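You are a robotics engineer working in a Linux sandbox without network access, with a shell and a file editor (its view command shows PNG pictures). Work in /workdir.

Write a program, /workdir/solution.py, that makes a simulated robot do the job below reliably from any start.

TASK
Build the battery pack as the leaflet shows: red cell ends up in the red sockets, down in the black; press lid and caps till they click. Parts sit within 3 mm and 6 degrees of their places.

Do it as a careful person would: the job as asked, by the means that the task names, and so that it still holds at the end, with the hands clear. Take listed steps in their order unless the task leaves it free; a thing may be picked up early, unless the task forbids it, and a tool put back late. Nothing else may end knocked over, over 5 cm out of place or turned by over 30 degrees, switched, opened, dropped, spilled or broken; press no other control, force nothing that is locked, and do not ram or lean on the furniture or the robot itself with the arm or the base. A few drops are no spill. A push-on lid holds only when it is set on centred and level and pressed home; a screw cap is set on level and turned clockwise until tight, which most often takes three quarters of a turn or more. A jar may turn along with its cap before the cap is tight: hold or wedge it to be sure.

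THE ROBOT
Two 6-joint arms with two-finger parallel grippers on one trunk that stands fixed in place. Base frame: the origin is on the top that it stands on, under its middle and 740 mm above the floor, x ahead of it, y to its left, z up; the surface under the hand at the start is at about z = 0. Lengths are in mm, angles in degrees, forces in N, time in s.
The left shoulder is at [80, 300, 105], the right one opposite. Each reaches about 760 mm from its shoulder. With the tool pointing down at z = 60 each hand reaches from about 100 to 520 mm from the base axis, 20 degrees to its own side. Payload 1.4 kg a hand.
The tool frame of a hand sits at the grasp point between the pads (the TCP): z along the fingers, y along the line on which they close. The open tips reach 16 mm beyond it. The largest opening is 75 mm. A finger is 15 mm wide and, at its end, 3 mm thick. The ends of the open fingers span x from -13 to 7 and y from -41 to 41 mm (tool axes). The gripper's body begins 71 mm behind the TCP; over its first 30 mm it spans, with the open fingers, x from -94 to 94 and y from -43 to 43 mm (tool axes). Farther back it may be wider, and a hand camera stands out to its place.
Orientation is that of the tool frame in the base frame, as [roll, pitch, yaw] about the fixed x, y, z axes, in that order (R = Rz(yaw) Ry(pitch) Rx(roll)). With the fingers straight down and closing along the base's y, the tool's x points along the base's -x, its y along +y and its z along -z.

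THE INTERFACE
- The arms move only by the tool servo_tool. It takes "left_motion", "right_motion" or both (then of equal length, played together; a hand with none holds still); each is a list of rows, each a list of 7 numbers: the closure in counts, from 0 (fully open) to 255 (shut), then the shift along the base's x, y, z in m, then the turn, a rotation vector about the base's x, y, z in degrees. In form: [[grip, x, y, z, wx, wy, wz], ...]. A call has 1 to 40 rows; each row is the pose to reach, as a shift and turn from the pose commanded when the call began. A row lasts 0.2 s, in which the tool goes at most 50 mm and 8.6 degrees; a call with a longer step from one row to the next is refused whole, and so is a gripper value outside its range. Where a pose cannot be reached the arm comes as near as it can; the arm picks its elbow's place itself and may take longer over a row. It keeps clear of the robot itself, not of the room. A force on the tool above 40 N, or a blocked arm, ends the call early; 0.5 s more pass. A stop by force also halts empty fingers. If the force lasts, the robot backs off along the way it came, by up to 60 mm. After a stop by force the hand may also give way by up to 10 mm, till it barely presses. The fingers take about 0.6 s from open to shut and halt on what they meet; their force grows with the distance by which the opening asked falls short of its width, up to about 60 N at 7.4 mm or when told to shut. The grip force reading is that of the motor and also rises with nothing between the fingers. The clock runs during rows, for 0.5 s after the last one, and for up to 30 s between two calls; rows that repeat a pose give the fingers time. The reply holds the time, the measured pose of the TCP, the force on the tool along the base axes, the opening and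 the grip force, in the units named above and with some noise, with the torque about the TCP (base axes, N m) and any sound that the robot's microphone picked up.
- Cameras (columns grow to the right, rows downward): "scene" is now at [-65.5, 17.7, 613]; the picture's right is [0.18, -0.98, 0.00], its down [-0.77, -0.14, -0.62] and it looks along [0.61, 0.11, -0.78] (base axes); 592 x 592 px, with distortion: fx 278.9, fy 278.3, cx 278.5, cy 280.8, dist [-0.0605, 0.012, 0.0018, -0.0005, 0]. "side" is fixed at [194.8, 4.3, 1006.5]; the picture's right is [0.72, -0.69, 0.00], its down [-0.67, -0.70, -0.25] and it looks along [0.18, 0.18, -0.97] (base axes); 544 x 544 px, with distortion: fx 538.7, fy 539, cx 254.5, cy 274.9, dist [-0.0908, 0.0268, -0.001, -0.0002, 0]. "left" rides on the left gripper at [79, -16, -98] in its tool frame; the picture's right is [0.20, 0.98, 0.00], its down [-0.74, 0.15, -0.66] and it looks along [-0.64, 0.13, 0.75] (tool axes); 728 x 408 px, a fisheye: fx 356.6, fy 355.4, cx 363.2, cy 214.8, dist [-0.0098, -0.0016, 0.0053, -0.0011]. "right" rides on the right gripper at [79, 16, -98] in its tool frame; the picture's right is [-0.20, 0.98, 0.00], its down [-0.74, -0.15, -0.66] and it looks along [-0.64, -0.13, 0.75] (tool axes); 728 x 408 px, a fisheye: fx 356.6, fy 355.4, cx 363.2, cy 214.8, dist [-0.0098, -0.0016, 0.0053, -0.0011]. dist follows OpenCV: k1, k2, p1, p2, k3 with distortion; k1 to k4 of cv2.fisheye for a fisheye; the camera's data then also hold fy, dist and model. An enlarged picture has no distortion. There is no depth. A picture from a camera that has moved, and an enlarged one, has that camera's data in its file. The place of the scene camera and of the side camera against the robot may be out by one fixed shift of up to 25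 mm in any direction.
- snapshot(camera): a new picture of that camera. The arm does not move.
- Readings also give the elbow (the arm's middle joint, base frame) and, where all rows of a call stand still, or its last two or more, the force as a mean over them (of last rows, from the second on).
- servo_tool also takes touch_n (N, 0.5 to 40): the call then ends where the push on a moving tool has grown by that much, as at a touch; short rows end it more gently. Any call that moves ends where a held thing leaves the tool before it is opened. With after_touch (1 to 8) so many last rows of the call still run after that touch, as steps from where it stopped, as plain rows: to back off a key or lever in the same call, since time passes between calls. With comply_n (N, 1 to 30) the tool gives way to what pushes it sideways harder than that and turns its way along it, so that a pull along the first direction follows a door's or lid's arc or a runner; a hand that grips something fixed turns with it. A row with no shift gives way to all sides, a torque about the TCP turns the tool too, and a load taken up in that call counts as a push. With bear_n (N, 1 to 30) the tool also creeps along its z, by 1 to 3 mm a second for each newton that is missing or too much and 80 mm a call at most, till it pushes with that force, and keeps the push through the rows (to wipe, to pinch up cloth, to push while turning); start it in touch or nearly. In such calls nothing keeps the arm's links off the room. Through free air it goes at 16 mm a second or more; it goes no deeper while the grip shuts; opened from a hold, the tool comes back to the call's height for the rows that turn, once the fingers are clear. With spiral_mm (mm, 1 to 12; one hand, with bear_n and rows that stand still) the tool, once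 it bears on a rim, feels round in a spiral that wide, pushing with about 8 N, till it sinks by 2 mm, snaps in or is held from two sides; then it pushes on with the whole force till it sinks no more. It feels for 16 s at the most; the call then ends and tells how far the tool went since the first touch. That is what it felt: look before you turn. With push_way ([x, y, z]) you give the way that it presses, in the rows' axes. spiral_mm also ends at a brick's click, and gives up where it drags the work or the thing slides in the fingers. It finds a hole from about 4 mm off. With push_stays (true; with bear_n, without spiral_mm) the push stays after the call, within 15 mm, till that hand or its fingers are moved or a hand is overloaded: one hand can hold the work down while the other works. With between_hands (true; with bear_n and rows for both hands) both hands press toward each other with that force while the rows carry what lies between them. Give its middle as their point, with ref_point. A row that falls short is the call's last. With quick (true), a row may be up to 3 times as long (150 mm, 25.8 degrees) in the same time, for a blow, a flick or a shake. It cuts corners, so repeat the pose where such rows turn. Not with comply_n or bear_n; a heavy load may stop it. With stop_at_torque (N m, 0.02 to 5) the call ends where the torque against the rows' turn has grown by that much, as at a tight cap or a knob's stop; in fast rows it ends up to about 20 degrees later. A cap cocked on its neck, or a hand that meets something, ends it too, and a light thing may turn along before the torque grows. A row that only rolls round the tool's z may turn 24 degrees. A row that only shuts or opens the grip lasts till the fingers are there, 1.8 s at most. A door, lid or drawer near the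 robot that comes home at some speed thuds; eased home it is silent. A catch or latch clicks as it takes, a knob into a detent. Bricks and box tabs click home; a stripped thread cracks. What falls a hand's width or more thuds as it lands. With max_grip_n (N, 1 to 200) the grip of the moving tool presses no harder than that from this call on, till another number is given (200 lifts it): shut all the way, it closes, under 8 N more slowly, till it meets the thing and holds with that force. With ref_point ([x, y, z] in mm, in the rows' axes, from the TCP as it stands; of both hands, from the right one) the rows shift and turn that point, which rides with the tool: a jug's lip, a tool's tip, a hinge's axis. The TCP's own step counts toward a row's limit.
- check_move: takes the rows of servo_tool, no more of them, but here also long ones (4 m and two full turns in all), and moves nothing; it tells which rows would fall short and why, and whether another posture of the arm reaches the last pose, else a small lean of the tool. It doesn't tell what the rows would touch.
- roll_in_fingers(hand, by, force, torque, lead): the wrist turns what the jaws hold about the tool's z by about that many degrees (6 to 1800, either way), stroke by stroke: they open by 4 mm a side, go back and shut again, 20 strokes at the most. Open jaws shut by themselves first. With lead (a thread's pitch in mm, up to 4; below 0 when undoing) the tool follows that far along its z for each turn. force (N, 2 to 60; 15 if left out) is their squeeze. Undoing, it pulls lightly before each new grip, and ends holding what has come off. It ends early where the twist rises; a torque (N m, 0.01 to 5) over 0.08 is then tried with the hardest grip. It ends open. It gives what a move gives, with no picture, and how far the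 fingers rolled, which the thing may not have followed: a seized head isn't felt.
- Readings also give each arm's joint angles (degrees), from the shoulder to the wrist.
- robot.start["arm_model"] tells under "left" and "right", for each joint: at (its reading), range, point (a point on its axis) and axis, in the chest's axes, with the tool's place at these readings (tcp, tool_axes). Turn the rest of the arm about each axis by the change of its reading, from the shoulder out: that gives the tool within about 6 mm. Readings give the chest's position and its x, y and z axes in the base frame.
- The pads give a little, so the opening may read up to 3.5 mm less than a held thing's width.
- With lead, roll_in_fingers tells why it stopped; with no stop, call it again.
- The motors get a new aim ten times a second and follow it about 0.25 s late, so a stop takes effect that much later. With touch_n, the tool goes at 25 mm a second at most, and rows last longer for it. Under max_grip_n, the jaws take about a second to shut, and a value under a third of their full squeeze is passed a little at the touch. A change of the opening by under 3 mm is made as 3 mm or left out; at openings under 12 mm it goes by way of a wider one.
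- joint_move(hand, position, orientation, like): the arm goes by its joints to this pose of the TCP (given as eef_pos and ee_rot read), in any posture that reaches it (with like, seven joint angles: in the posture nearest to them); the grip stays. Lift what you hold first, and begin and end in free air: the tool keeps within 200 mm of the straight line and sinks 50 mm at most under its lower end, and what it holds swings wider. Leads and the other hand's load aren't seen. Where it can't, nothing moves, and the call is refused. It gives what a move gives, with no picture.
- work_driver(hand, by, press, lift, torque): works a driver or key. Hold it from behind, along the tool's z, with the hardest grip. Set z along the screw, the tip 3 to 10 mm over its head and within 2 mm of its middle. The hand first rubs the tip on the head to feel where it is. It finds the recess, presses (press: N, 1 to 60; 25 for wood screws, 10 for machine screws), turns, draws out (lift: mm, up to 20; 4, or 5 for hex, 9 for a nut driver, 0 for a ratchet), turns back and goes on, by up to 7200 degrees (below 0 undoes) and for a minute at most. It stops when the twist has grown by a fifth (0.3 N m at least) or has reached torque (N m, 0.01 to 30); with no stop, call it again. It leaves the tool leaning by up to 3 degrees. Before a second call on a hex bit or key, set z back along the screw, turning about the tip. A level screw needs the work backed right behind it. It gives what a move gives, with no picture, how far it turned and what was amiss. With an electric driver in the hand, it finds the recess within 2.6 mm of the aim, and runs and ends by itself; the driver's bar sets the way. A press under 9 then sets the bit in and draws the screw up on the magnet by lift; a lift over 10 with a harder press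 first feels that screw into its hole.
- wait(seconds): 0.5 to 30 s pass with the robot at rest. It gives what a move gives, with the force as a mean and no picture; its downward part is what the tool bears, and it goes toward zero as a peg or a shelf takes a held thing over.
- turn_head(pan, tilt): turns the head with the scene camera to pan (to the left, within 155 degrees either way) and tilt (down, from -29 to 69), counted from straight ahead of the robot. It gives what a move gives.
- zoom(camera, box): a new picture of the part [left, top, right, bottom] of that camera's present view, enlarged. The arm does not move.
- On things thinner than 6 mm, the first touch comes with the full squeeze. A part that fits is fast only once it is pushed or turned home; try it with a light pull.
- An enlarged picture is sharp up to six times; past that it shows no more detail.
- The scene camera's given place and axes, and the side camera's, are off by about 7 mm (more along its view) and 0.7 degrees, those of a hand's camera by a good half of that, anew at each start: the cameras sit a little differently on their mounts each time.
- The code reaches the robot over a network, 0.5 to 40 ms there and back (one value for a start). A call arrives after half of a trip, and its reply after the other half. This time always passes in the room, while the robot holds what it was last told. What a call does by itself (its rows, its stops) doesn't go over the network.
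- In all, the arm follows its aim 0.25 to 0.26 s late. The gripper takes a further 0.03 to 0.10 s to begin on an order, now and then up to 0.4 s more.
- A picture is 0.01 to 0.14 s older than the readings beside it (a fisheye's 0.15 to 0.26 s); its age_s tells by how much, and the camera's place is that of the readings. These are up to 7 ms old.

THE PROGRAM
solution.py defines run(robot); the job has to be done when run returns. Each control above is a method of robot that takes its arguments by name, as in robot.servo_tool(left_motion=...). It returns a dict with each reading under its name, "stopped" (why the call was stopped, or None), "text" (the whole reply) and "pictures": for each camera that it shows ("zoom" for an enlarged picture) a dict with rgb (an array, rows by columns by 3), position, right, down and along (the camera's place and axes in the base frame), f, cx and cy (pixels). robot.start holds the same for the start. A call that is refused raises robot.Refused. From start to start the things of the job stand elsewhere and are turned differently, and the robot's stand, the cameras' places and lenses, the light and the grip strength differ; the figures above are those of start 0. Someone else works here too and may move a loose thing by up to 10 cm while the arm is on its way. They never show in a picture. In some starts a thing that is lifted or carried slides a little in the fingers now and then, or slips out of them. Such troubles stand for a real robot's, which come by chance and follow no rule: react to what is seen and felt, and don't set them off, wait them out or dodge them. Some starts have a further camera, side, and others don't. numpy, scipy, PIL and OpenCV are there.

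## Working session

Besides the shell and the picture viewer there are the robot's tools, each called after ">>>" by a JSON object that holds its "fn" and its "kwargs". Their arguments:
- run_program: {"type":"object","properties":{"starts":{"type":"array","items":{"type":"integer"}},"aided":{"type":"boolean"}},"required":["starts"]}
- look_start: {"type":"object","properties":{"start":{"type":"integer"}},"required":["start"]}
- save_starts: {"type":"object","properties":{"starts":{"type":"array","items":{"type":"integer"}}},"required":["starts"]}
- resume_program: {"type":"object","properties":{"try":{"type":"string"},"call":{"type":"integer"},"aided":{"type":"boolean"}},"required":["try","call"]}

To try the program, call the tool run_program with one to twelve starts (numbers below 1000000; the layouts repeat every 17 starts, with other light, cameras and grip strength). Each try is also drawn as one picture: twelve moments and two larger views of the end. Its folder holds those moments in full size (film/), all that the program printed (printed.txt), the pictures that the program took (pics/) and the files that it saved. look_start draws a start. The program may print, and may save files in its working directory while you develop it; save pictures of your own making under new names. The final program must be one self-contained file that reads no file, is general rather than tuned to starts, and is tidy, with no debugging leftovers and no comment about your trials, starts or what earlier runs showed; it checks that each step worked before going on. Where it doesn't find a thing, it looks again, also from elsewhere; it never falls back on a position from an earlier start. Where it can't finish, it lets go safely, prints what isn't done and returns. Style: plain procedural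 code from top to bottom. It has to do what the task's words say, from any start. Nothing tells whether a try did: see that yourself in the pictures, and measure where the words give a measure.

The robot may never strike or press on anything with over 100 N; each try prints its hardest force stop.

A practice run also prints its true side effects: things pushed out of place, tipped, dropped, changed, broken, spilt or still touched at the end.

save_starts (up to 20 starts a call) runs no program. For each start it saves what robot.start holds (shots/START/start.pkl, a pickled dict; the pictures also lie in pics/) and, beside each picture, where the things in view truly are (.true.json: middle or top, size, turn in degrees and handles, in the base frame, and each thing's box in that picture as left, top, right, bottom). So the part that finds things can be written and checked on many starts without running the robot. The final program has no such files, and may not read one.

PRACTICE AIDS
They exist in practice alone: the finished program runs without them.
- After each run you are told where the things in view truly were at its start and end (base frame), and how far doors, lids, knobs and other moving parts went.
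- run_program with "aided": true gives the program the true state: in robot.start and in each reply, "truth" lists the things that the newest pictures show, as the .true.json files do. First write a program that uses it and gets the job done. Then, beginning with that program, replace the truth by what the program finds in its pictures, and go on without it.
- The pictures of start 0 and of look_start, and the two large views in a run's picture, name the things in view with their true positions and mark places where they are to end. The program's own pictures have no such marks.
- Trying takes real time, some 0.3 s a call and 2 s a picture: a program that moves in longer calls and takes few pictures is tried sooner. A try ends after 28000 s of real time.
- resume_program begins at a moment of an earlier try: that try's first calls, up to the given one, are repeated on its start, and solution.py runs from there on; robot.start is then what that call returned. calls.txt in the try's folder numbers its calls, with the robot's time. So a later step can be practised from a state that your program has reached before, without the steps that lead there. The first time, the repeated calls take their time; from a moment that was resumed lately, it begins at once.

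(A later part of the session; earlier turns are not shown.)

>>> {"fn": "run_program", "kwargs": {"starts": [400,401,402,403,404,405,406,407,408,409,410,414]}}

```text
start 400: the program ran to its end; ended at 1400 s after 821 calls; force stops 0; side effects: none; picture: runs/033_start400/film.png
truly, at the start (base frame, mm): cell holder middle [366.0, -242.0, 48.0], turned -45.0 degrees; pack cell middle [173.0, -337.0, 33.0], turned -179.0 degrees; pack cell middle [114.0, -172.0, 33.0], turned 146.0 degrees; pack cell middle [126.0, 33.0, 33.0], turned 89.0 degrees; pack cell middle [365.0, -96.0, 33.0], turned -77.0 degrees; pack cell middle [283.0, 66.0, 38.0], turned -65.0 degrees; pack cell middle [262.0, 17.0, 38.0], turned -65.0 degrees; pack cell middle [278.0, -16.0, 38.0], turned -65.0 degrees; pack cell middle [329.0, -31.0, 38.0], turned -65.0 degrees; contact bridge middle [644.0, -387.0, 12.0], turned 83.0 degrees; contact bridge middle [484.0, -392.0, 12.0], turned 160.0 degrees; contact bridge middle [429.0, -115.0, 12.0], turned -47.0 degrees; contact bridge middle [571.0, -622.0, 12.0], turned 4.0 degrees; balancer board middle [274.0, -308.0, 7.0], turned -31.0 degrees; pack lid middle [293.0, -489.0, 5.0], turned -162.0 degrees; red terminal cap middle [687.0, -493.0, 9.0], turned 82.0 degrees
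truly, at the end (base frame, mm): cell holder middle [366.0, -242.0, 48.0], turned -45.0 degrees; pack cell middle [318.0, -219.0, 40.0], turned -164.0 degrees; pack cell middle [342.0, -242.0, 40.0], turned 69.0 degrees; pack cell middle [389.0, -291.0, 40.0], turned -27.0 degrees; pack cell middle [366.0, -266.0, 40.0], turned -137.0 degrees; pack cell middle [391.0, -241.0, 40.0], turned -163.0 degrees; pack cell middle [367.0, -217.0, 40.0], turned 152.0 degrees; pack cell middle [343.0, -193.0, 40.0], turned -149.0 degrees; pack cell middle [415.0, -265.0, 40.0], turned 106.0 degrees; contact bridge middle [355.0, -230.0, 75.0], turned 135.0 degrees; contact bridge middle [378.0, -254.0, 75.0], turned 135.0 degrees; contact bridge middle [402.0, -278.0, 75.0], turned -45.0 degrees; contact bridge middle [330.0, -206.0, 75.0], turned -45.0 degrees; balancer board middle [443.0, -318.0, 35.0], turned -45.0 degrees; pack lid middle [366.0, -242.0, 93.0], turned 135.0 degrees; red terminal cap middle [278.0, -179.0, 36.0], turned 46.0 degrees
The pack is built.

start 401: the program ran to its end; ended at 1362 s after 783 calls; force stops 0; side effects: none; picture: runs/033_start401/film.png
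truly, at the start (base frame, mm): cell holder middle [409.0, 51.0, 48.0], turned 135.0 degrees; pack cell middle [262.0, 285.0, 33.0], turned -26.0 degrees; pack cell middle [252.0, 360.0, 33.0], turned -7.0 degrees; pack cell middle [313.0, 409.0, 33.0], turned 113.0 degrees; pack cell middle [486.0, 242.0, 33.0], turned 57.0 degrees; pack cell middle [398.0, 324.0, 38.0], turned -90.0 degrees; pack cell middle [358.0, 288.0, 38.0], turned -90.0 degrees; pack cell middle [358.0, 252.0, 38.0], turned -90.0 degrees; pack cell middle [398.0, 216.0, 38.0], turned -90.0 degrees; contact bridge middle [374.0, -331.0, 12.0], turned 131.0 degrees; contact bridge middle [225.0, -150.0, 12.0], turned -172.0 degrees; contact bridge middle [400.0, -438.0, 12.0], turned 141.0 degrees; contact bridge middle [335.0, -118.0, 12.0], turned 127.0 degrees; balancer board middle [345.0, -235.0, 7.0], turned -26.0 degrees; pack lid middle [154.0, 41.0, 5.0], turned -109.0 degrees; red terminal cap middle [255.0, 44.0, 9.0], turned 91.0 degrees
truly, at the end (base frame, mm): cell holder middle [409.0, 51.0, 48.0], turned 135.0 degrees; pack cell middle [386.0, 100.0, 40.0], turned -62.0 degrees; pack cell middle [410.0, 76.0, 40.0], turned -108.0 degrees; pack cell middle [434.0, 52.0, 40.0], turned 44.0 degrees; pack cell middle [458.0, 28.0, 40.0], turned 15.0 degrees; pack cell middle [432.0, 2.0, 40.0], turned -118.0 degrees; pack cell middle [361.0, 74.0, 40.0], turned -132.0 degrees; pack cell middle [385.0, 51.0, 40.0], turned -70.0 degrees; pack cell middle [408.0, 26.0, 40.0], turned -121.0 degrees; contact bridge middle [374.0, 87.0, 75.0], turned 135.0 degrees; contact bridge middle [398.0, 63.0, 75.0], turned 135.0 degrees; contact bridge middle [421.0, 39.0, 75.0], turned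 135.0 degrees; contact bridge middle [445.0, 15.0, 75.0], turned 134.0 degrees; balancer board middle [332.0, 128.0, 35.0], turned -45.0 degrees; pack lid middle [409.0, 51.0, 92.0], turned -45.0 degrees; red terminal cap middle [497.0, -12.0, 36.0], turned 180.0 degrees
The pack is built.

start 402: the program ran to its end; ended at 1329 s after 741 calls; force stops 0; side effects: none; picture: runs/033_start402/film.png
truly, at the start (base frame, mm): cell holder middle [387.0, -267.0, 48.0], turned -46.0 degrees; pack cell middle [192.0, -382.0, 33.0], turned -9.0 degrees; pack cell middle [466.0, -226.0, 33.0], turned 140.0 degrees; pack cell middle [178.0, -204.0, 33.0], turned -1.0 degrees; pack cell middle [264.0, 13.0, 33.0], turned -69.0 degrees; pack cell middle [185.0, 8.0, 38.0], turned -55.0 degrees; pack cell middle [173.0, -45.0, 38.0], turned -55.0 degrees; pack cell middle [194.0, -74.0, 38.0], turned -55.0 degrees; pack cell middle [248.0, -80.0, 38.0], turned -55.0 degrees; contact bridge middle [560.0, -631.0, 12.0], turned -166.0 degrees; contact bridge middle [517.0, -391.0, 12.0], turned 103.0 degrees; contact bridge middle [452.0, -481.0, 12.0], turned -159.0 degrees; contact bridge middle [704.0, -480.0, 12.0], turned -88.0 degrees; balancer board middle [638.0, -376.0, 7.0], turned -65.0 degrees; pack lid middle [261.0, -320.0, 5.0], turned -45.0 degrees; red terminal cap middle [480.0, -164.0, 9.0], turned 36.0 degrees
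truly, at the end (base frame, mm): cell holder middle [387.0, -267.0, 48.0], turned -46.0 degrees; pack cell middle [338.0, -243.0, 40.0], turned 17.0 degrees; pack cell middle [386.0, -292.0, 40.0], turned 81.0 degrees; pack cell middle [362.0, -267.0, 40.0], turned -35.0 degrees; pack cell middle [409.0, -316.0, 40.0], turned -161.0 degrees; pack cell middle [435.0, -291.0, 40.0], turned 85.0 degrees; pack cell middle [387.0, -242.0, 40.0], turned 166.0 degrees; pack cell middle [364.0, -218.0, 40.0], turned -165.0 degrees; pack cell middle [411.0, -267.0, 40.0], turned -151.0 degrees; contact bridge middle [375.0, -255.0, 75.0], turned -46.0 degrees; contact bridge middle [422.0, -304.0, 75.0], turned 135.0 degrees; contact bridge middle [398.0, -280.0, 75.0], turned -45.0 degrees; contact bridge middle [351.0, -231.0, 75.0], turned -45.0 degrees; balancer board middle [462.0, -345.0, 35.0], turned -45.0 degrees; pack lid middle [387.0, -267.0, 92.0], turned -46.0 degrees; red terminal cap middle [299.0, -203.0, 36.0], turned 74.0 degrees
The cell slipped in the right hand.
Not done: black cap at (-107, 18).

start 403: the program ran to its end; ended at 1699 s after 936 calls; force stops 0; side effects: none; picture: runs/033_start403/film.png
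truly, at the start (base frame, mm): cell holder middle [380.0, 38.0, 48.0], turned 0.0 degrees; pack cell middle [300.0, -147.0, 33.0], turned -124.0 degrees; pack cell middle [171.0, -49.0, 33.0], turned -156.0 degrees; pack cell middle [382.0, 192.0, 33.0], turned 84.0 degrees; pack cell middle [312.0, -92.0, 33.0], turned -180.0 degrees; pack cell middle [85.0, 98.0, 38.0], turned 23.0 degrees; pack cell middle [134.0, 75.0, 38.0], turned 23.0 degrees; pack cell middle [167.0, 89.0, 38.0], turned 23.0 degrees; pack cell middle [184.0, 140.0, 38.0], turned 23.0 degrees; contact bridge middle [762.0, 102.0, 12.0], turned -45.0 degrees; contact bridge middle [628.0, -45.0, 12.0], turned -161.0 degrees; contact bridge middle [442.0, 153.0, 12.0], turned -48.0 degrees; contact bridge middle [500.0, -177.0, 12.0], turned -64.0 degrees; balancer board middle [689.0, 183.0, 7.0], turned -14.0 degrees; pack lid middle [443.0, -70.0, 5.0], turned -7.0 degrees; red terminal cap middle [625.0, 67.0, 9.0], turned 162.0 degrees
truly, at the end (base frame, mm): cell holder middle [380.0, 38.0, 48.0], turned 0.0 degrees; pack cell middle [329.0, 20.0, 40.0], turned -143.0 degrees; pack cell middle [397.0, 20.0, 40.0], turned -92.0 degrees; pack cell middle [431.0, 20.0, 40.0], turned 98.0 degrees; pack cell middle [363.0, 20.0, 40.0], turned 152.0 degrees; pack cell middle [397.0, 56.0, 40.0], turned 106.0 degrees; pack cell middle [329.0, 56.0, 40.0], turned 86.0 degrees; pack cell middle [363.0, 56.0, 40.0], turned 10.0 degrees; pack cell middle [431.0, 56.0, 40.0], turned 44.0 degrees; contact bridge middle [329.0, 38.0, 75.0], turned -1.0 degrees; contact bridge middle [363.0, 38.0, 75.0], turned -180.0 degrees; contact bridge middle [431.0, 38.0, 75.0], turned 0.0 degrees;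 contact bridge middle [397.0, 38.0, 75.0], turned 0.0 degrees; balancer board middle [487.0, 38.0, 35.0], turned 0.0 degrees; pack lid middle [380.0, 38.0, 92.0], turned 0.0 degrees; red terminal cap middle [273.0, 20.0, 36.0], turned 105.0 degrees
The pack is built.

start 404: the program ran to its end; ended at 1354 s after 792 calls; force stops 0; side effects: none; picture: runs/033_start404/film.png
truly, at the start (base frame, mm): cell holder middle [361.0, -234.0, 48.0], turned -44.0 degrees; pack cell middle [254.0, -111.0, 33.0], turned 8.0 degrees; pack cell middle [267.0, -254.0, 33.0], turned 74.0 degrees; pack cell middle [165.0, -95.0, 33.0], turned 10.0 degrees; pack cell middle [217.0, -56.0, 33.0], turned -3.0 degrees; pack cell middle [250.0, 54.0, 38.0], turned -41.0 degrees; pack cell middle [251.0, 0.0, 38.0], turned -41.0 degrees; pack cell middle [278.0, -23.0, 38.0], turned -41.0 degrees; pack cell middle [331.0, -17.0, 38.0], turned -41.0 degrees; contact bridge middle [530.0, -225.0, 12.0], turned 90.0 degrees; contact bridge middle [437.0, -478.0, 12.0], turned -77.0 degrees; contact bridge middle [710.0, -332.0, 12.0], turned 173.0 degrees; contact bridge middle [635.0, -624.0, 12.0], turned -40.0 degrees; balancer board middle [435.0, -116.0, 7.0], turned 57.0 degrees; pack lid middle [243.0, -365.0, 5.0], turned -76.0 degrees; red terminal cap middle [657.0, -539.0, 9.0], turned 21.0 degrees
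truly, at the end (base frame, mm): cell holder middle [361.0, -234.0, 48.0], turned -44.0 degrees; pack cell middle [361.0, -258.0, 40.0], turned -80.0 degrees; pack cell middle [312.0, -211.0, 40.0], turned 24.0 degrees; pack cell middle [337.0, -235.0, 40.0], turned -79.0 degrees; pack cell middle [386.0, -282.0, 40.0], turned -95.0 degrees; pack cell middle [337.0, -185.0, 40.0], turned -134.0 degrees; pack cell middle [386.0, -233.0, 40.0], turned -136.0 degrees; pack cell middle [411.0, -256.0, 40.0], turned 120.0 degrees; pack cell middle [362.0, -209.0, 40.0], turned -135.0 degrees; contact bridge middle [374.0, -245.0, 75.0], turned 136.0 degrees; contact bridge middle [398.0, -269.0, 75.0], turned -44.0 degrees; contact bridge middle [325.0, -198.0, 75.0], turned 136.0 degrees; contact bridge middle [349.0, -222.0, 75.0], turned -44.0 degrees; balancer board middle [439.0, -308.0, 35.0], turned -44.0 degrees; pack lid middle [362.0, -234.0, 93.0], turned -44.0 degrees; red terminal cap middle [272.0, -173.0, 36.0], turned 61.0 degrees
The pack is built.

start 405: the program ran to its end; ended at 1358 s after 802 calls; force stops 0; side effects: none; picture: runs/033_start405/film.png
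truly, at the start (base frame, mm): cell holder middle [388.0, 194.0, 48.0], turned -137.0 degrees; pack cell middle [515.0, 171.0, 33.0], turned -2.0 degrees; pack cell middle [544.0, 442.0, 33.0], turned -26.0 degrees; pack cell middle [452.0, 91.0, 33.0], turned -167.0 degrees; pack cell middle [464.0, 459.0, 33.0], turned -179.0 degrees; pack cell middle [694.0, 356.0, 38.0], turned -122.0 degrees; pack cell middle [641.0, 346.0, 38.0], turned -122.0 degrees; pack cell middle [622.0, 315.0, 38.0], turned -122.0 degrees; pack cell middle [637.0, 264.0, 38.0], turned -122.0 degrees; contact bridge middle [230.0, -9.0, 12.0], turned -3.0 degrees; contact bridge middle [326.0, -112.0, 12.0], turned -81.0 degrees; contact bridge middle [143.0, 169.0, 12.0], turned -135.0 degrees; contact bridge middle [109.0, -83.0, 12.0], turned 10.0 degrees; balancer board middle [390.0, 27.0, 7.0], turned -73.0 degrees; pack lid middle [251.0, 406.0, 5.0], turned 30.0 degrees; red terminal cap middle [415.0, 114.0, 9.0], turned -84.0 degrees
truly, at the end (base frame, mm): cell holder middle [388.0, 194.0, 48.0], turned -137.0 degrees; pack cell middle [363.0, 196.0, 40.0], turned 36.0 degrees; pack cell middle [339.0, 173.0, 40.0], turned -68.0 degrees; pack cell middle [388.0, 219.0, 40.0], turned -109.0 degrees; pack cell middle [413.0, 242.0, 40.0], turned -180.0 degrees; pack cell middle [363.0, 146.0, 40.0], turned 178.0 degrees; pack cell middle [388.0, 170.0, 40.0], turned -80.0 degrees; pack cell middle [437.0, 216.0, 40.0], turned -75.0 degrees; pack cell middle [413.0, 193.0, 40.0], turned -90.0 degrees; contact bridge middle [400.0, 206.0, 75.0], turned 43.0 degrees; contact bridge middle [376.0, 183.0, 75.0], turned -137.0 degrees; contact bridge middle [350.0, 160.0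, 75.0], turned -138.0 degrees; contact bridge middle [425.0, 229.0, 75.0], turned 43.0 degrees; balancer board middle [309.0, 122.0, 35.0], turned 43.0 degrees; pack lid middle [388.0, 194.0, 92.0], turned 43.0 degrees; red terminal cap middle [454.0, 280.0, 36.0], turned 13.0 degrees
The pack is built.

start 406: the program ran to its end; ended at 1335 s after 766 calls; force stops 0; side effects: none; picture: runs/033_start406/film.png
truly, at the start (base frame, mm): cell holder middle [279.0, 345.0, 48.0], turned 146.0 degrees; pack cell middle [417.0, 384.0, 33.0], turned 179.0 degrees; pack cell middle [495.0, 500.0, 33.0], turned -35.0 degrees; pack cell middle [452.0, 283.0, 33.0], turned 150.0 degrees; pack cell middle [247.0, 194.0, 33.0], turned -176.0 degrees; pack cell middle [626.0, 431.0, 38.0], turned -141.0 degrees; pack cell middle [573.0, 440.0, 38.0], turned -141.0 degrees; pack cell middle [545.0, 417.0, 38.0], turned -141.0 degrees; pack cell middle [542.0, 363.0, 38.0], turned -141.0 degrees; contact bridge middle [155.0, 235.0, 12.0], turned 10.0 degrees; contact bridge middle [168.0, -52.0, 12.0], turned 108.0 degrees; contact bridge middle [351.0, 95.0, 12.0], turned 20.0 degrees; contact bridge middle [131.0, 31.0, 12.0], turned -95.0 degrees; balancer board middle [418.0, 161.0, 7.0], turned 38.0 degrees; pack lid middle [354.0, 559.0, 5.0], turned -147.0 degrees; red terminal cap middle [360.0, 203.0, 9.0], turned -118.0 degrees
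truly, at the end (base frame, mm): cell holder middle [279.0, 345.0, 48.0], turned 146.0 degrees; pack cell middle [303.0, 350.0, 40.0], turned 128.0 degrees; pack cell middle [247.0, 389.0, 40.0], turned -59.0 degrees; pack cell middle [275.0, 369.0, 40.0], turned 140.0 degrees; pack cell middle [331.0, 331.0, 40.0], turned -149.0 degrees; pack cell middle [227.0, 359.0, 40.0], turned -96.0 degrees; pack cell middle [255.0, 340.0, 40.0], turned 174.0 degrees; pack cell middle [283.0, 320.0, 40.0], turned 176.0 degrees; pack cell middle [311.0, 301.0, 40.0], turned -166.0 degrees; contact bridge middle [237.0, 374.0, 75.0], turned -34.0 degrees; contact bridge middle [265.0, 355.0, 75.0], turned -34.0 degrees; contact bridge middle [321.0, 316.0, 75.0], turned 146.0 degrees; contact bridge middle [293.0, 335.0, 75.0], turned -35.0 degrees; balancer board middle [190.0, 406.0, 35.0], turned -34.0 degrees; pack lid middle [279.0, 345.0, 93.0], turned 146.0 degrees; red terminal cap middle [377.0, 299.0, 36.0], turned -4.0 degrees
The pack is built.

start 407: the program ran to its end; ended at 1324 s after 769 calls; force stops 0; side effects: none; picture: runs/033_start407/film.png
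truly, at the start (base frame, mm): cell holder middle [354.0, 244.0, 48.0], turned -129.0 degrees; pack cell middle [668.0, 263.0, 33.0], turned 137.0 degrees; pack cell middle [492.0, 401.0, 33.0], turned 54.0 degrees; pack cell middle [514.0, 567.0, 33.0], turned -37.0 degrees; pack cell middle [487.0, 330.0, 33.0], turned 86.0 degrees; pack cell middle [630.0, 423.0, 38.0], turned -139.0 degrees; pack cell middle [577.0, 429.0, 38.0], turned -139.0 degrees; pack cell middle [550.0, 406.0, 38.0], turned -139.0 degrees; pack cell middle [549.0, 352.0, 38.0], turned -139.0 degrees; contact bridge middle [105.0, -90.0, 12.0], turned -117.0 degrees; contact bridge middle [432.0, 53.0, 12.0], turned 51.0 degrees; contact bridge middle [484.0, 139.0, 12.0], turned -51.0 degrees; contact bridge middle [246.0, 39.0, 12.0], turned -55.0 degrees; balancer board middle [524.0, 262.0, 7.0], turned 44.0 degrees; pack lid middle [337.0, 423.0, 5.0], turned -151.0 degrees; red terminal cap middle [193.0, 58.0, 9.0], turned -28.0 degrees
truly, at the end (base frame, mm): cell holder middle [354.0, 244.0, 48.0], turned -129.0 degrees; pack cell middle [308.0, 216.0, 40.0], turned 100.0 degrees; pack cell middle [351.0, 268.0, 40.0], turned 81.0 degrees; pack cell middle [329.0, 242.0, 40.0], turned -35.0 degrees; pack cell middle [373.0, 295.0, 40.0], turned 120.0 degrees; pack cell middle [335.0, 193.0, 40.0], turned 161.0 degrees; pack cell middle [357.0, 220.0, 40.0], turned -110.0 degrees; pack cell middle [379.0, 246.0, 40.0], turned -122.0 degrees; pack cell middle [401.0, 272.0, 40.0], turned -83.0 degrees; contact bridge middle [343.0, 231.0, 75.0], turned -129.0 degrees; contact bridge middle [386.0, 284.0, 75.0], turned 50.0 degrees; contact bridge middle [322.0, 205.0,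 75.0], turned -129.0 degrees; contact bridge middle [365.0, 257.0, 75.0], turned 50.0 degrees; balancer board middle [285.0, 160.0, 35.0], turned 51.0 degrees; pack lid middle [354.0, 244.0, 92.0], turned -129.0 degrees; red terminal cap middle [408.0, 338.0, 36.0], turned 40.0 degrees
The pack is built.

start 408: the program ran to its end; ended at 1200 s after 702 calls; force stops 0; side effects: none; picture: runs/033_start408/film.png
truly, at the start (base frame, mm): cell holder middle [369.0, 173.0, 48.0], turned 117.0 degrees; pack cell middle [728.0, 426.0, 33.0], turned -130.0 degrees; pack cell middle [453.0, 355.0, 33.0], turned 53.0 degrees; pack cell middle [428.0, 298.0, 33.0], turned -42.0 degrees; pack cell middle [482.0, 311.0, 33.0], turned 83.0 degrees; pack cell middle [592.0, 271.0, 38.0], turned -131.0 degrees; pack cell middle [538.0, 271.0, 38.0], turned -131.0 degrees; pack cell middle [514.0, 244.0, 38.0], turned -131.0 degrees; pack cell middle [521.0, 190.0, 38.0], turned -131.0 degrees; contact bridge middle [341.0, -115.0, 12.0], turned -4.0 degrees; contact bridge middle [158.0, 232.0, 12.0], turned 112.0 degrees; contact bridge middle [186.0, 118.0, 12.0], turned -44.0 degrees; contact bridge middle [143.0, -64.0, 12.0], turned 130.0 degrees; balancer board middle [226.0, 307.0, 7.0], turned 99.0 degrees; pack lid middle [371.0, 442.0, 5.0], turned 72.0 degrees; red terminal cap middle [201.0, -35.0, 9.0], turned -48.0 degrees
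truly, at the end (base frame, mm): cell holder middle [369.0, 173.0, 48.0], turned 117.0 degrees; pack cell middle [363.0, 226.0, 40.0], turned -94.0 degrees; pack cell middle [408.0, 135.0, 40.0], turned 22.0 degrees; pack cell middle [393.0, 166.0, 40.0], turned -113.0 degrees; pack cell middle [378.0, 196.0, 40.0], turned 16.0 degrees; pack cell middle [330.0, 210.0, 40.0], turned -122.0 degrees; pack cell middle [345.0, 180.0, 40.0], turned 176.0 degrees; pack cell middle [360.0, 149.0, 40.0], turned 133.0 degrees; pack cell middle [376.0, 119.0, 40.0], turned -158.0 degrees; contact bridge middle [377.0, 157.0, 75.0], turned 117.0 degrees; contact bridge middle [361.0, 188.0, 75.0], turned 116.0 degrees; contact bridge middle [347.0, 218.0, 75.0], turned 117.0 degrees; contact bridge middle [392.0, 127.0, 75.0], turned -64.0 degrees; balancer board middle [321.0, 269.0, 35.0], turned -63.0 degrees; pack lid middle [369.0, 173.0, 92.0], turned -63.0 degrees; red terminal cap middle [433.0, 85.0, 36.0], turned 162.0 degrees
The pack is built.

start 409: the program ran to its end; ended at 1491 s after 809 calls; force stops 0; side effects: none; picture: runs/033_start409/film.png
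truly, at the start (base frame, mm): cell holder middle [372.0, 58.0, 48.0], turned -30.0 degrees; pack cell middle [216.0, 44.0, 33.0], turned -14.0 degrees; pack cell middle [524.0, 312.0, 33.0], turned 179.0 degrees; pack cell middle [253.0, 267.0, 33.0], turned 33.0 degrees; pack cell middle [202.0, 235.0, 33.0], turned 160.0 degrees; pack cell middle [398.0, 324.0, 38.0], turned -90.0 degrees; pack cell middle [358.0, 288.0, 38.0], turned -90.0 degrees; pack cell middle [358.0, 252.0, 38.0], turned -90.0 degrees; pack cell middle [398.0, 216.0, 38.0], turned -90.0 degrees; contact bridge middle [320.0, -130.0, 12.0], turned 83.0 degrees; contact bridge middle [569.0, -258.0, 12.0], turned 72.0 degrees; contact bridge middle [180.0, -180.0, 12.0], turned 143.0 degrees; contact bridge middle [586.0, -357.0, 12.0], turned 148.0 degrees; balancer board middle [287.0, -381.0, 7.0], turned 10.0 degrees; pack lid middle [113.0, 54.0, 5.0], turned -97.0 degrees; red terminal cap middle [391.0, -340.0, 9.0], turned 97.0 degrees
truly, at the end (base frame, mm): cell holder middle [372.0, 58.0, 48.0], turned -30.0 degrees; pack cell middle [408.0, 17.0, 40.0], turned 27.0 degrees; pack cell middle [349.0, 51.0, 40.0], turned 144.0 degrees; pack cell middle [378.0, 34.0, 40.0], turned -12.0 degrees; pack cell middle [319.0, 68.0, 40.0], turned 125.0 degrees; pack cell middle [426.0, 48.0, 40.0], turned -133.0 degrees; pack cell middle [337.0, 99.0, 40.0], turned -119.0 degrees; pack cell middle [367.0, 82.0, 40.0], turned -69.0 degrees; pack cell middle [396.0, 65.0, 40.0], turned -106.0 degrees; contact bridge middle [417.0, 33.0, 75.0], turned 151.0 degrees; contact bridge middle [387.0, 50.0, 75.0], turned 149.0 degrees; contact bridge middle [328.0, 84.0, 75.0], turned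 150.0 degrees; contact bridge middle [358.0, 67.0, 75.0], turned 150.0 degrees; balancer board middle [466.0, 4.0, 35.0], turned 150.0 degrees; pack lid middle [372.0, 58.0, 92.0], turned -30.0 degrees; red terminal cap middle [271.0, 96.0, 36.0], turned 103.0 degrees
The pack is built.

start 410: the program ran to its end; ended at 860 s after 427 calls; force stops 0; side effects: none; picture: runs/033_start410/film.png
truly, at the start (base frame, mm): cell holder middle [357.0, 261.0, 48.0], turned 41.0 degrees; pack cell middle [687.0, 512.0, 33.0], turned -96.0 degrees; pack cell middle [511.0, 342.0, 33.0], turned -5.0 degrees; pack cell middle [421.0, 450.0, 33.0], turned 39.0 degrees; pack cell middle [341.0, 445.0, 33.0], turned 5.0 degrees; pack cell middle [763.0, 368.0, 38.0], turned -137.0 degrees; pack cell middle [709.0, 372.0, 38.0], turned -137.0 degrees; pack cell middle [683.0, 348.0, 38.0], turned -137.0 degrees; pack cell middle [684.0, 294.0, 38.0], turned -137.0 degrees; contact bridge middle [614.0, 212.0, 12.0], turned -65.0 degrees; contact bridge middle [383.0, 162.0, 12.0], turned -38.0 degrees; contact bridge middle [316.0, -134.0, 12.0], turned 95.0 degrees; contact bridge middle [208.0, 102.0, 12.0], turned 22.0 degrees; balancer board middle [494.0, 165.0, 7.0], turned -52.0 degrees; pack lid middle [231.0, 336.0, 5.0], turned 32.0 degrees; red terminal cap middle [249.0, -61.0, 9.0], turned 76.0 degrees
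truly, at the end (base frame, mm): cell holder middle [357.0, 261.0, 48.0], turned 40.0 degrees; pack cell middle [382.0, 258.0, 40.0], turned -55.0 degrees; pack cell middle [408.0, 280.0, 40.0], turned 50.0 degrees; pack cell middle [333.0, 263.0, 40.0], turned -91.0 degrees; pack cell middle [307.0, 241.0, 40.0], turned -87.0 degrees; pack cell middle [762.0, 370.0, 38.0], turned -137.0 degrees; pack cell middle [356.0, 236.0, 40.0], turned -141.0 degrees; pack cell middle [359.0, 286.0, 40.0], turned -95.0 degrees; pack cell middle [384.0, 308.0, 40.0], turned -153.0 degrees; contact bridge middle [614.0, 212.0, 12.0], turned -65.0 degrees; contact bridge middle [383.0, 162.0, 12.0], turned -38.0 degrees; contact bridge middle [316.0, -134.0, 12.0], turned 95.0 degrees; contact bridge middle [208.0, 102.0, 12.0], turned 22.0 degrees; balancer board middle [494.0, 165.0, 7.0], turned -52.0 degrees; pack lid middle [231.0, 336.0, 5.0], turned 32.0 degrees; red terminal cap middle [249.0, -61.0, 9.0], turned 76.0 degrees
The cell slipped in the left hand.
Not done: cell at (-51, -18); bridge at (-51, 0); bridge at (-17, 0); bridge at (17, 0); bridge at (51, 0); board at (108, 0); lid at (0, 0); red cap at (-107, -18); black cap at (-107, 18).

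start 414: the program ran to its end; ended at 1445 s after 795 calls; force stops 0; side effects: none; picture: runs/033_start414/film.png
truly, at the start (base frame, mm): cell holder middle [356.0, 30.0, 48.0], turned 6.0 degrees; pack cell middle [96.0, -146.0, 33.0], turned -139.0 degrees; pack cell middle [366.0, 129.0, 33.0], turned -123.0 degrees; pack cell middle [128.0, 25.0, 33.0], turned -127.0 degrees; pack cell middle [54.0, -69.0, 33.0], turned 107.0 degrees; pack cell middle [69.0, 145.0, 38.0], turned 4.0 degrees; pack cell middle [107.0, 107.0, 38.0], turned 4.0 degrees; pack cell middle [143.0, 109.0, 38.0], turned 4.0 degrees; pack cell middle [177.0, 151.0, 38.0], turned 4.0 degrees; contact bridge middle [417.0, 197.0, 12.0], turned 61.0 degrees; contact bridge middle [643.0, 114.0, 12.0], turned 176.0 degrees; contact bridge middle [691.0, 184.0, 12.0], turned -91.0 degrees; contact bridge middle [685.0, -45.0, 12.0], turned -36.0 degrees; balancer board middle [370.0, -122.0, 7.0], turned -58.0 degrees; pack lid middle [380.0, -62.0, 5.0], turned 0.0 degrees; red terminal cap middle [625.0, 11.0, 9.0], turned 23.0 degrees
truly, at the end (base frame, mm): cell holder middle [356.0, 30.0, 48.0], turned 6.0 degrees; pack cell middle [341.0, 10.0, 40.0], turned -161.0 degrees; pack cell middle [307.0, 6.0, 40.0], turned -101.0 degrees; pack cell middle [409.0, 17.0, 40.0], turned -166.0 degrees; pack cell middle [375.0, 13.0, 40.0], turned 23.0 degrees; pack cell middle [303.0, 42.0, 40.0], turned -68.0 degrees; pack cell middle [337.0, 46.0, 40.0], turned -73.0 degrees; pack cell middle [371.0, 49.0, 40.0], turned 35.0 degrees; pack cell middle [405.0, 53.0, 40.0], turned 18.0 degrees; contact bridge middle [407.0, 35.0, 75.0], turned 6.0 degrees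; contact bridge middle [373.0, 31.0, 75.0], turned -174.0 degrees; contact bridge middle [305.0, 25.0, 75.0], turned -174.0 degrees; contact bridge middle [339.0, 28.0, 75.0], turned 7.0 degrees; balancer board middle [463.0, 41.0, 35.0], turned 6.0 degrees; pack lid middle [356.0, 30.0, 92.0], turned 6.0 degrees; red terminal cap middle [251.0, 0.0, 36.0], turned -99.0 degrees
The pack is built.
```

```bash
cd /workdir/runs; tail -60 033_start402/calls.txt | cut -c1-150; echo; tail -50 033_start410/calls.txt | cut -c1-150
```

```text
682 1178.1 s snapshot
683 1180.0 s servo_tool
684 1181.1 s servo_tool
685 1182.3 s servo_tool
686 1183.4 s servo_tool
687 1185.1 s servo_tool
688 1187.8 s servo_tool
689 1189.2 s servo_tool
690 1195.3 s servo_tool
691 1200.8 s servo_tool
692 1205.5 s servo_tool
693 1205.5 s snapshot
694 1207.8 s servo_tool
695 1208.9 s servo_tool
696 1210.0 s servo_tool
697 1211.1 s servo_tool
698 1211.1 s snapshot
699 1211.6 s zoom
700 1213.2 s servo_tool
701 1214.3 s servo_tool
702 1215.4 s servo_tool
703 1215.4 s snapshot
704 1215.9 s zoom
705 1217.5 s servo_tool
706 1219.0 s servo_tool
707 1220.3 s servo_tool
708 1221.0 s servo_tool
709 1222.7 s servo_tool
710 1224.5 s servo_tool
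711 1224.5 s snapshot
712 1225.1 s zoom
713 1231.5 s servo_tool
714 1233.0 s servo_tool
715 1233.0 s snapshot
716 1237.0 s servo_tool
717 1242.7 s servo_tool
718 1244.4 s servo_tool
719 1244.4 s snapshot
720 1246.4 s servo_tool
721 1246.4 s snapshot
722 1248.0 s servo_tool
723 1248.0 s snapshot
724 1249.7 s servo_tool
725 1250.8 s servo_tool
726 1252.6 s servo_tool
727 1254.1 s servo_tool
728 1255.6 s servo_tool
729 1256.9 s servo_tool
730 1258.3 s servo_tool
731 1260.4 s servo_tool
732 1262.2 s servo_tool
733 1262.2 s snapshot
734 1281.0 s servo_tool
735 1286.7 s servo_tool
736 1288.1 s servo_tool
737 1289.6 s turn_head
738 1289.6 s snapshot
739 1301.5 s snapshot
740 1314.5 s snapshot
741 1328.9 s snapshot

378 722.6 s servo_tool
379 724.2 s servo_tool
380 724.2 s snapshot
381 727.7 s servo_tool
382 733.3 s servo_tool
383 738.8 s servo_tool
384 743.2 s servo_tool
385 748.8 s servo_tool
386 754.3 s servo_tool
387 759.2 s servo_tool
388 759.3 s snapshot
389 761.0 s servo_tool
390 761.0 s snapshot
391 762.6 s servo_tool
392 762.7 s snapshot
393 764.4 s servo_tool
394 765.5 s servo_tool
395 766.6 s servo_tool
396 768.4 s servo_tool
397 770.9 s servo_tool
398 772.2 s servo_tool
399 778.3 s servo_tool
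400 783.8 s servo_tool
401 783.8 s snapshot
402 786.5 s servo_tool
403 787.6 s servo_tool
404 788.8 s servo_tool
405 789.9 s servo_tool
406 789.9 s snapshot
407 792.1 s servo_tool
408 793.2 s servo_tool
409 794.4 s servo_tool
410 795.5 s servo_tool
411 795.5 s snapshot
412 796.4 s zoom
413 797.9 s servo_tool
414 799.0 s servo_tool
415 800.5 s servo_tool
416 802.2 s servo_tool
417 803.0 s servo_tool
418 805.1 s servo_tool
419 806.9 s servo_tool
420 806.9 s snapshot
421 821.3 s servo_tool
422 826.9 s servo_tool
423 829.6 s servo_tool
424 829.6 s snapshot
425 840.0 s snapshot
426 850.5 s snapshot
427 859.9 s snapshot
```

View /workdir/runs/033_start402/film/../film.png

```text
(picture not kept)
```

```bash
cd /workdir; ls; ls dev | head -100; wc -l solution.py dev/p*.py; ls runs | tail -30
```

```text
__pycache__
dev
pics
runs
shots
solution.py
solution_built_v1.py
start0
truthlib.py
__pycache__
build.py
built_027.py
built_032.py
built_033.py
cal17.pkl
crop.py
data
dl.py
ed.py
ev.sh
gs.py
p0_base.py
p1_kin.py
p2_shapes.py
p3_fit.py
p4_belief.py
p5_look.py
p6_find.py
p7_room.py
p8_plan.py
p9_move.py
pA_watch.py
pB_job.py
replay.py
res.sh
show.py
sim.py
t1.py
t10.py
t11.py
t12.py
t13.py
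t14.py
t15.py
t16.py
t17.py
t18.py
t19.py
t2.py
t20.py
t21.py
t22.py
t23.py
t24.py
t25.py
t26.py
t27.py
t28.py
t29.py
t3.py
t30.py
t31.py
t32.py
t33.py
t34.py
t35.py
t36.py
t37.py
t38.py
t39.py
t4.py
t40.py
t41.py
t5.py
t6.py
t7.py
t8.py
t9.py
tr.sh
x0.py
x1.py
  2534 solution.py
   119 dev/p0_base.py
    72 dev/p1_kin.py
   172 dev/p2_shapes.py
   229 dev/p3_fit.py
   176 dev/p4_belief.py
    68 dev/p5_look.py
   273 dev/p6_find.py
   192 dev/p7_room.py
   356 dev/p8_plan.py
   163 dev/p9_move.py
   336 dev/pA_watch.py
   408 dev/pB_job.py
  5098 total
028_start227
028_start238
028_start244
029_start221
030_start210
031_start210
032_start300
032_start301
032_start302
032_start303
032_start304
032_start305
032_start306
032_start307
032_start308
032_start309
032_start310
032_start312
033_start400
033_start401
033_start402
033_start403
033_start404
033_start405
033_start406
033_start407
033_start408
033_start409
033_start410
033_start414
```

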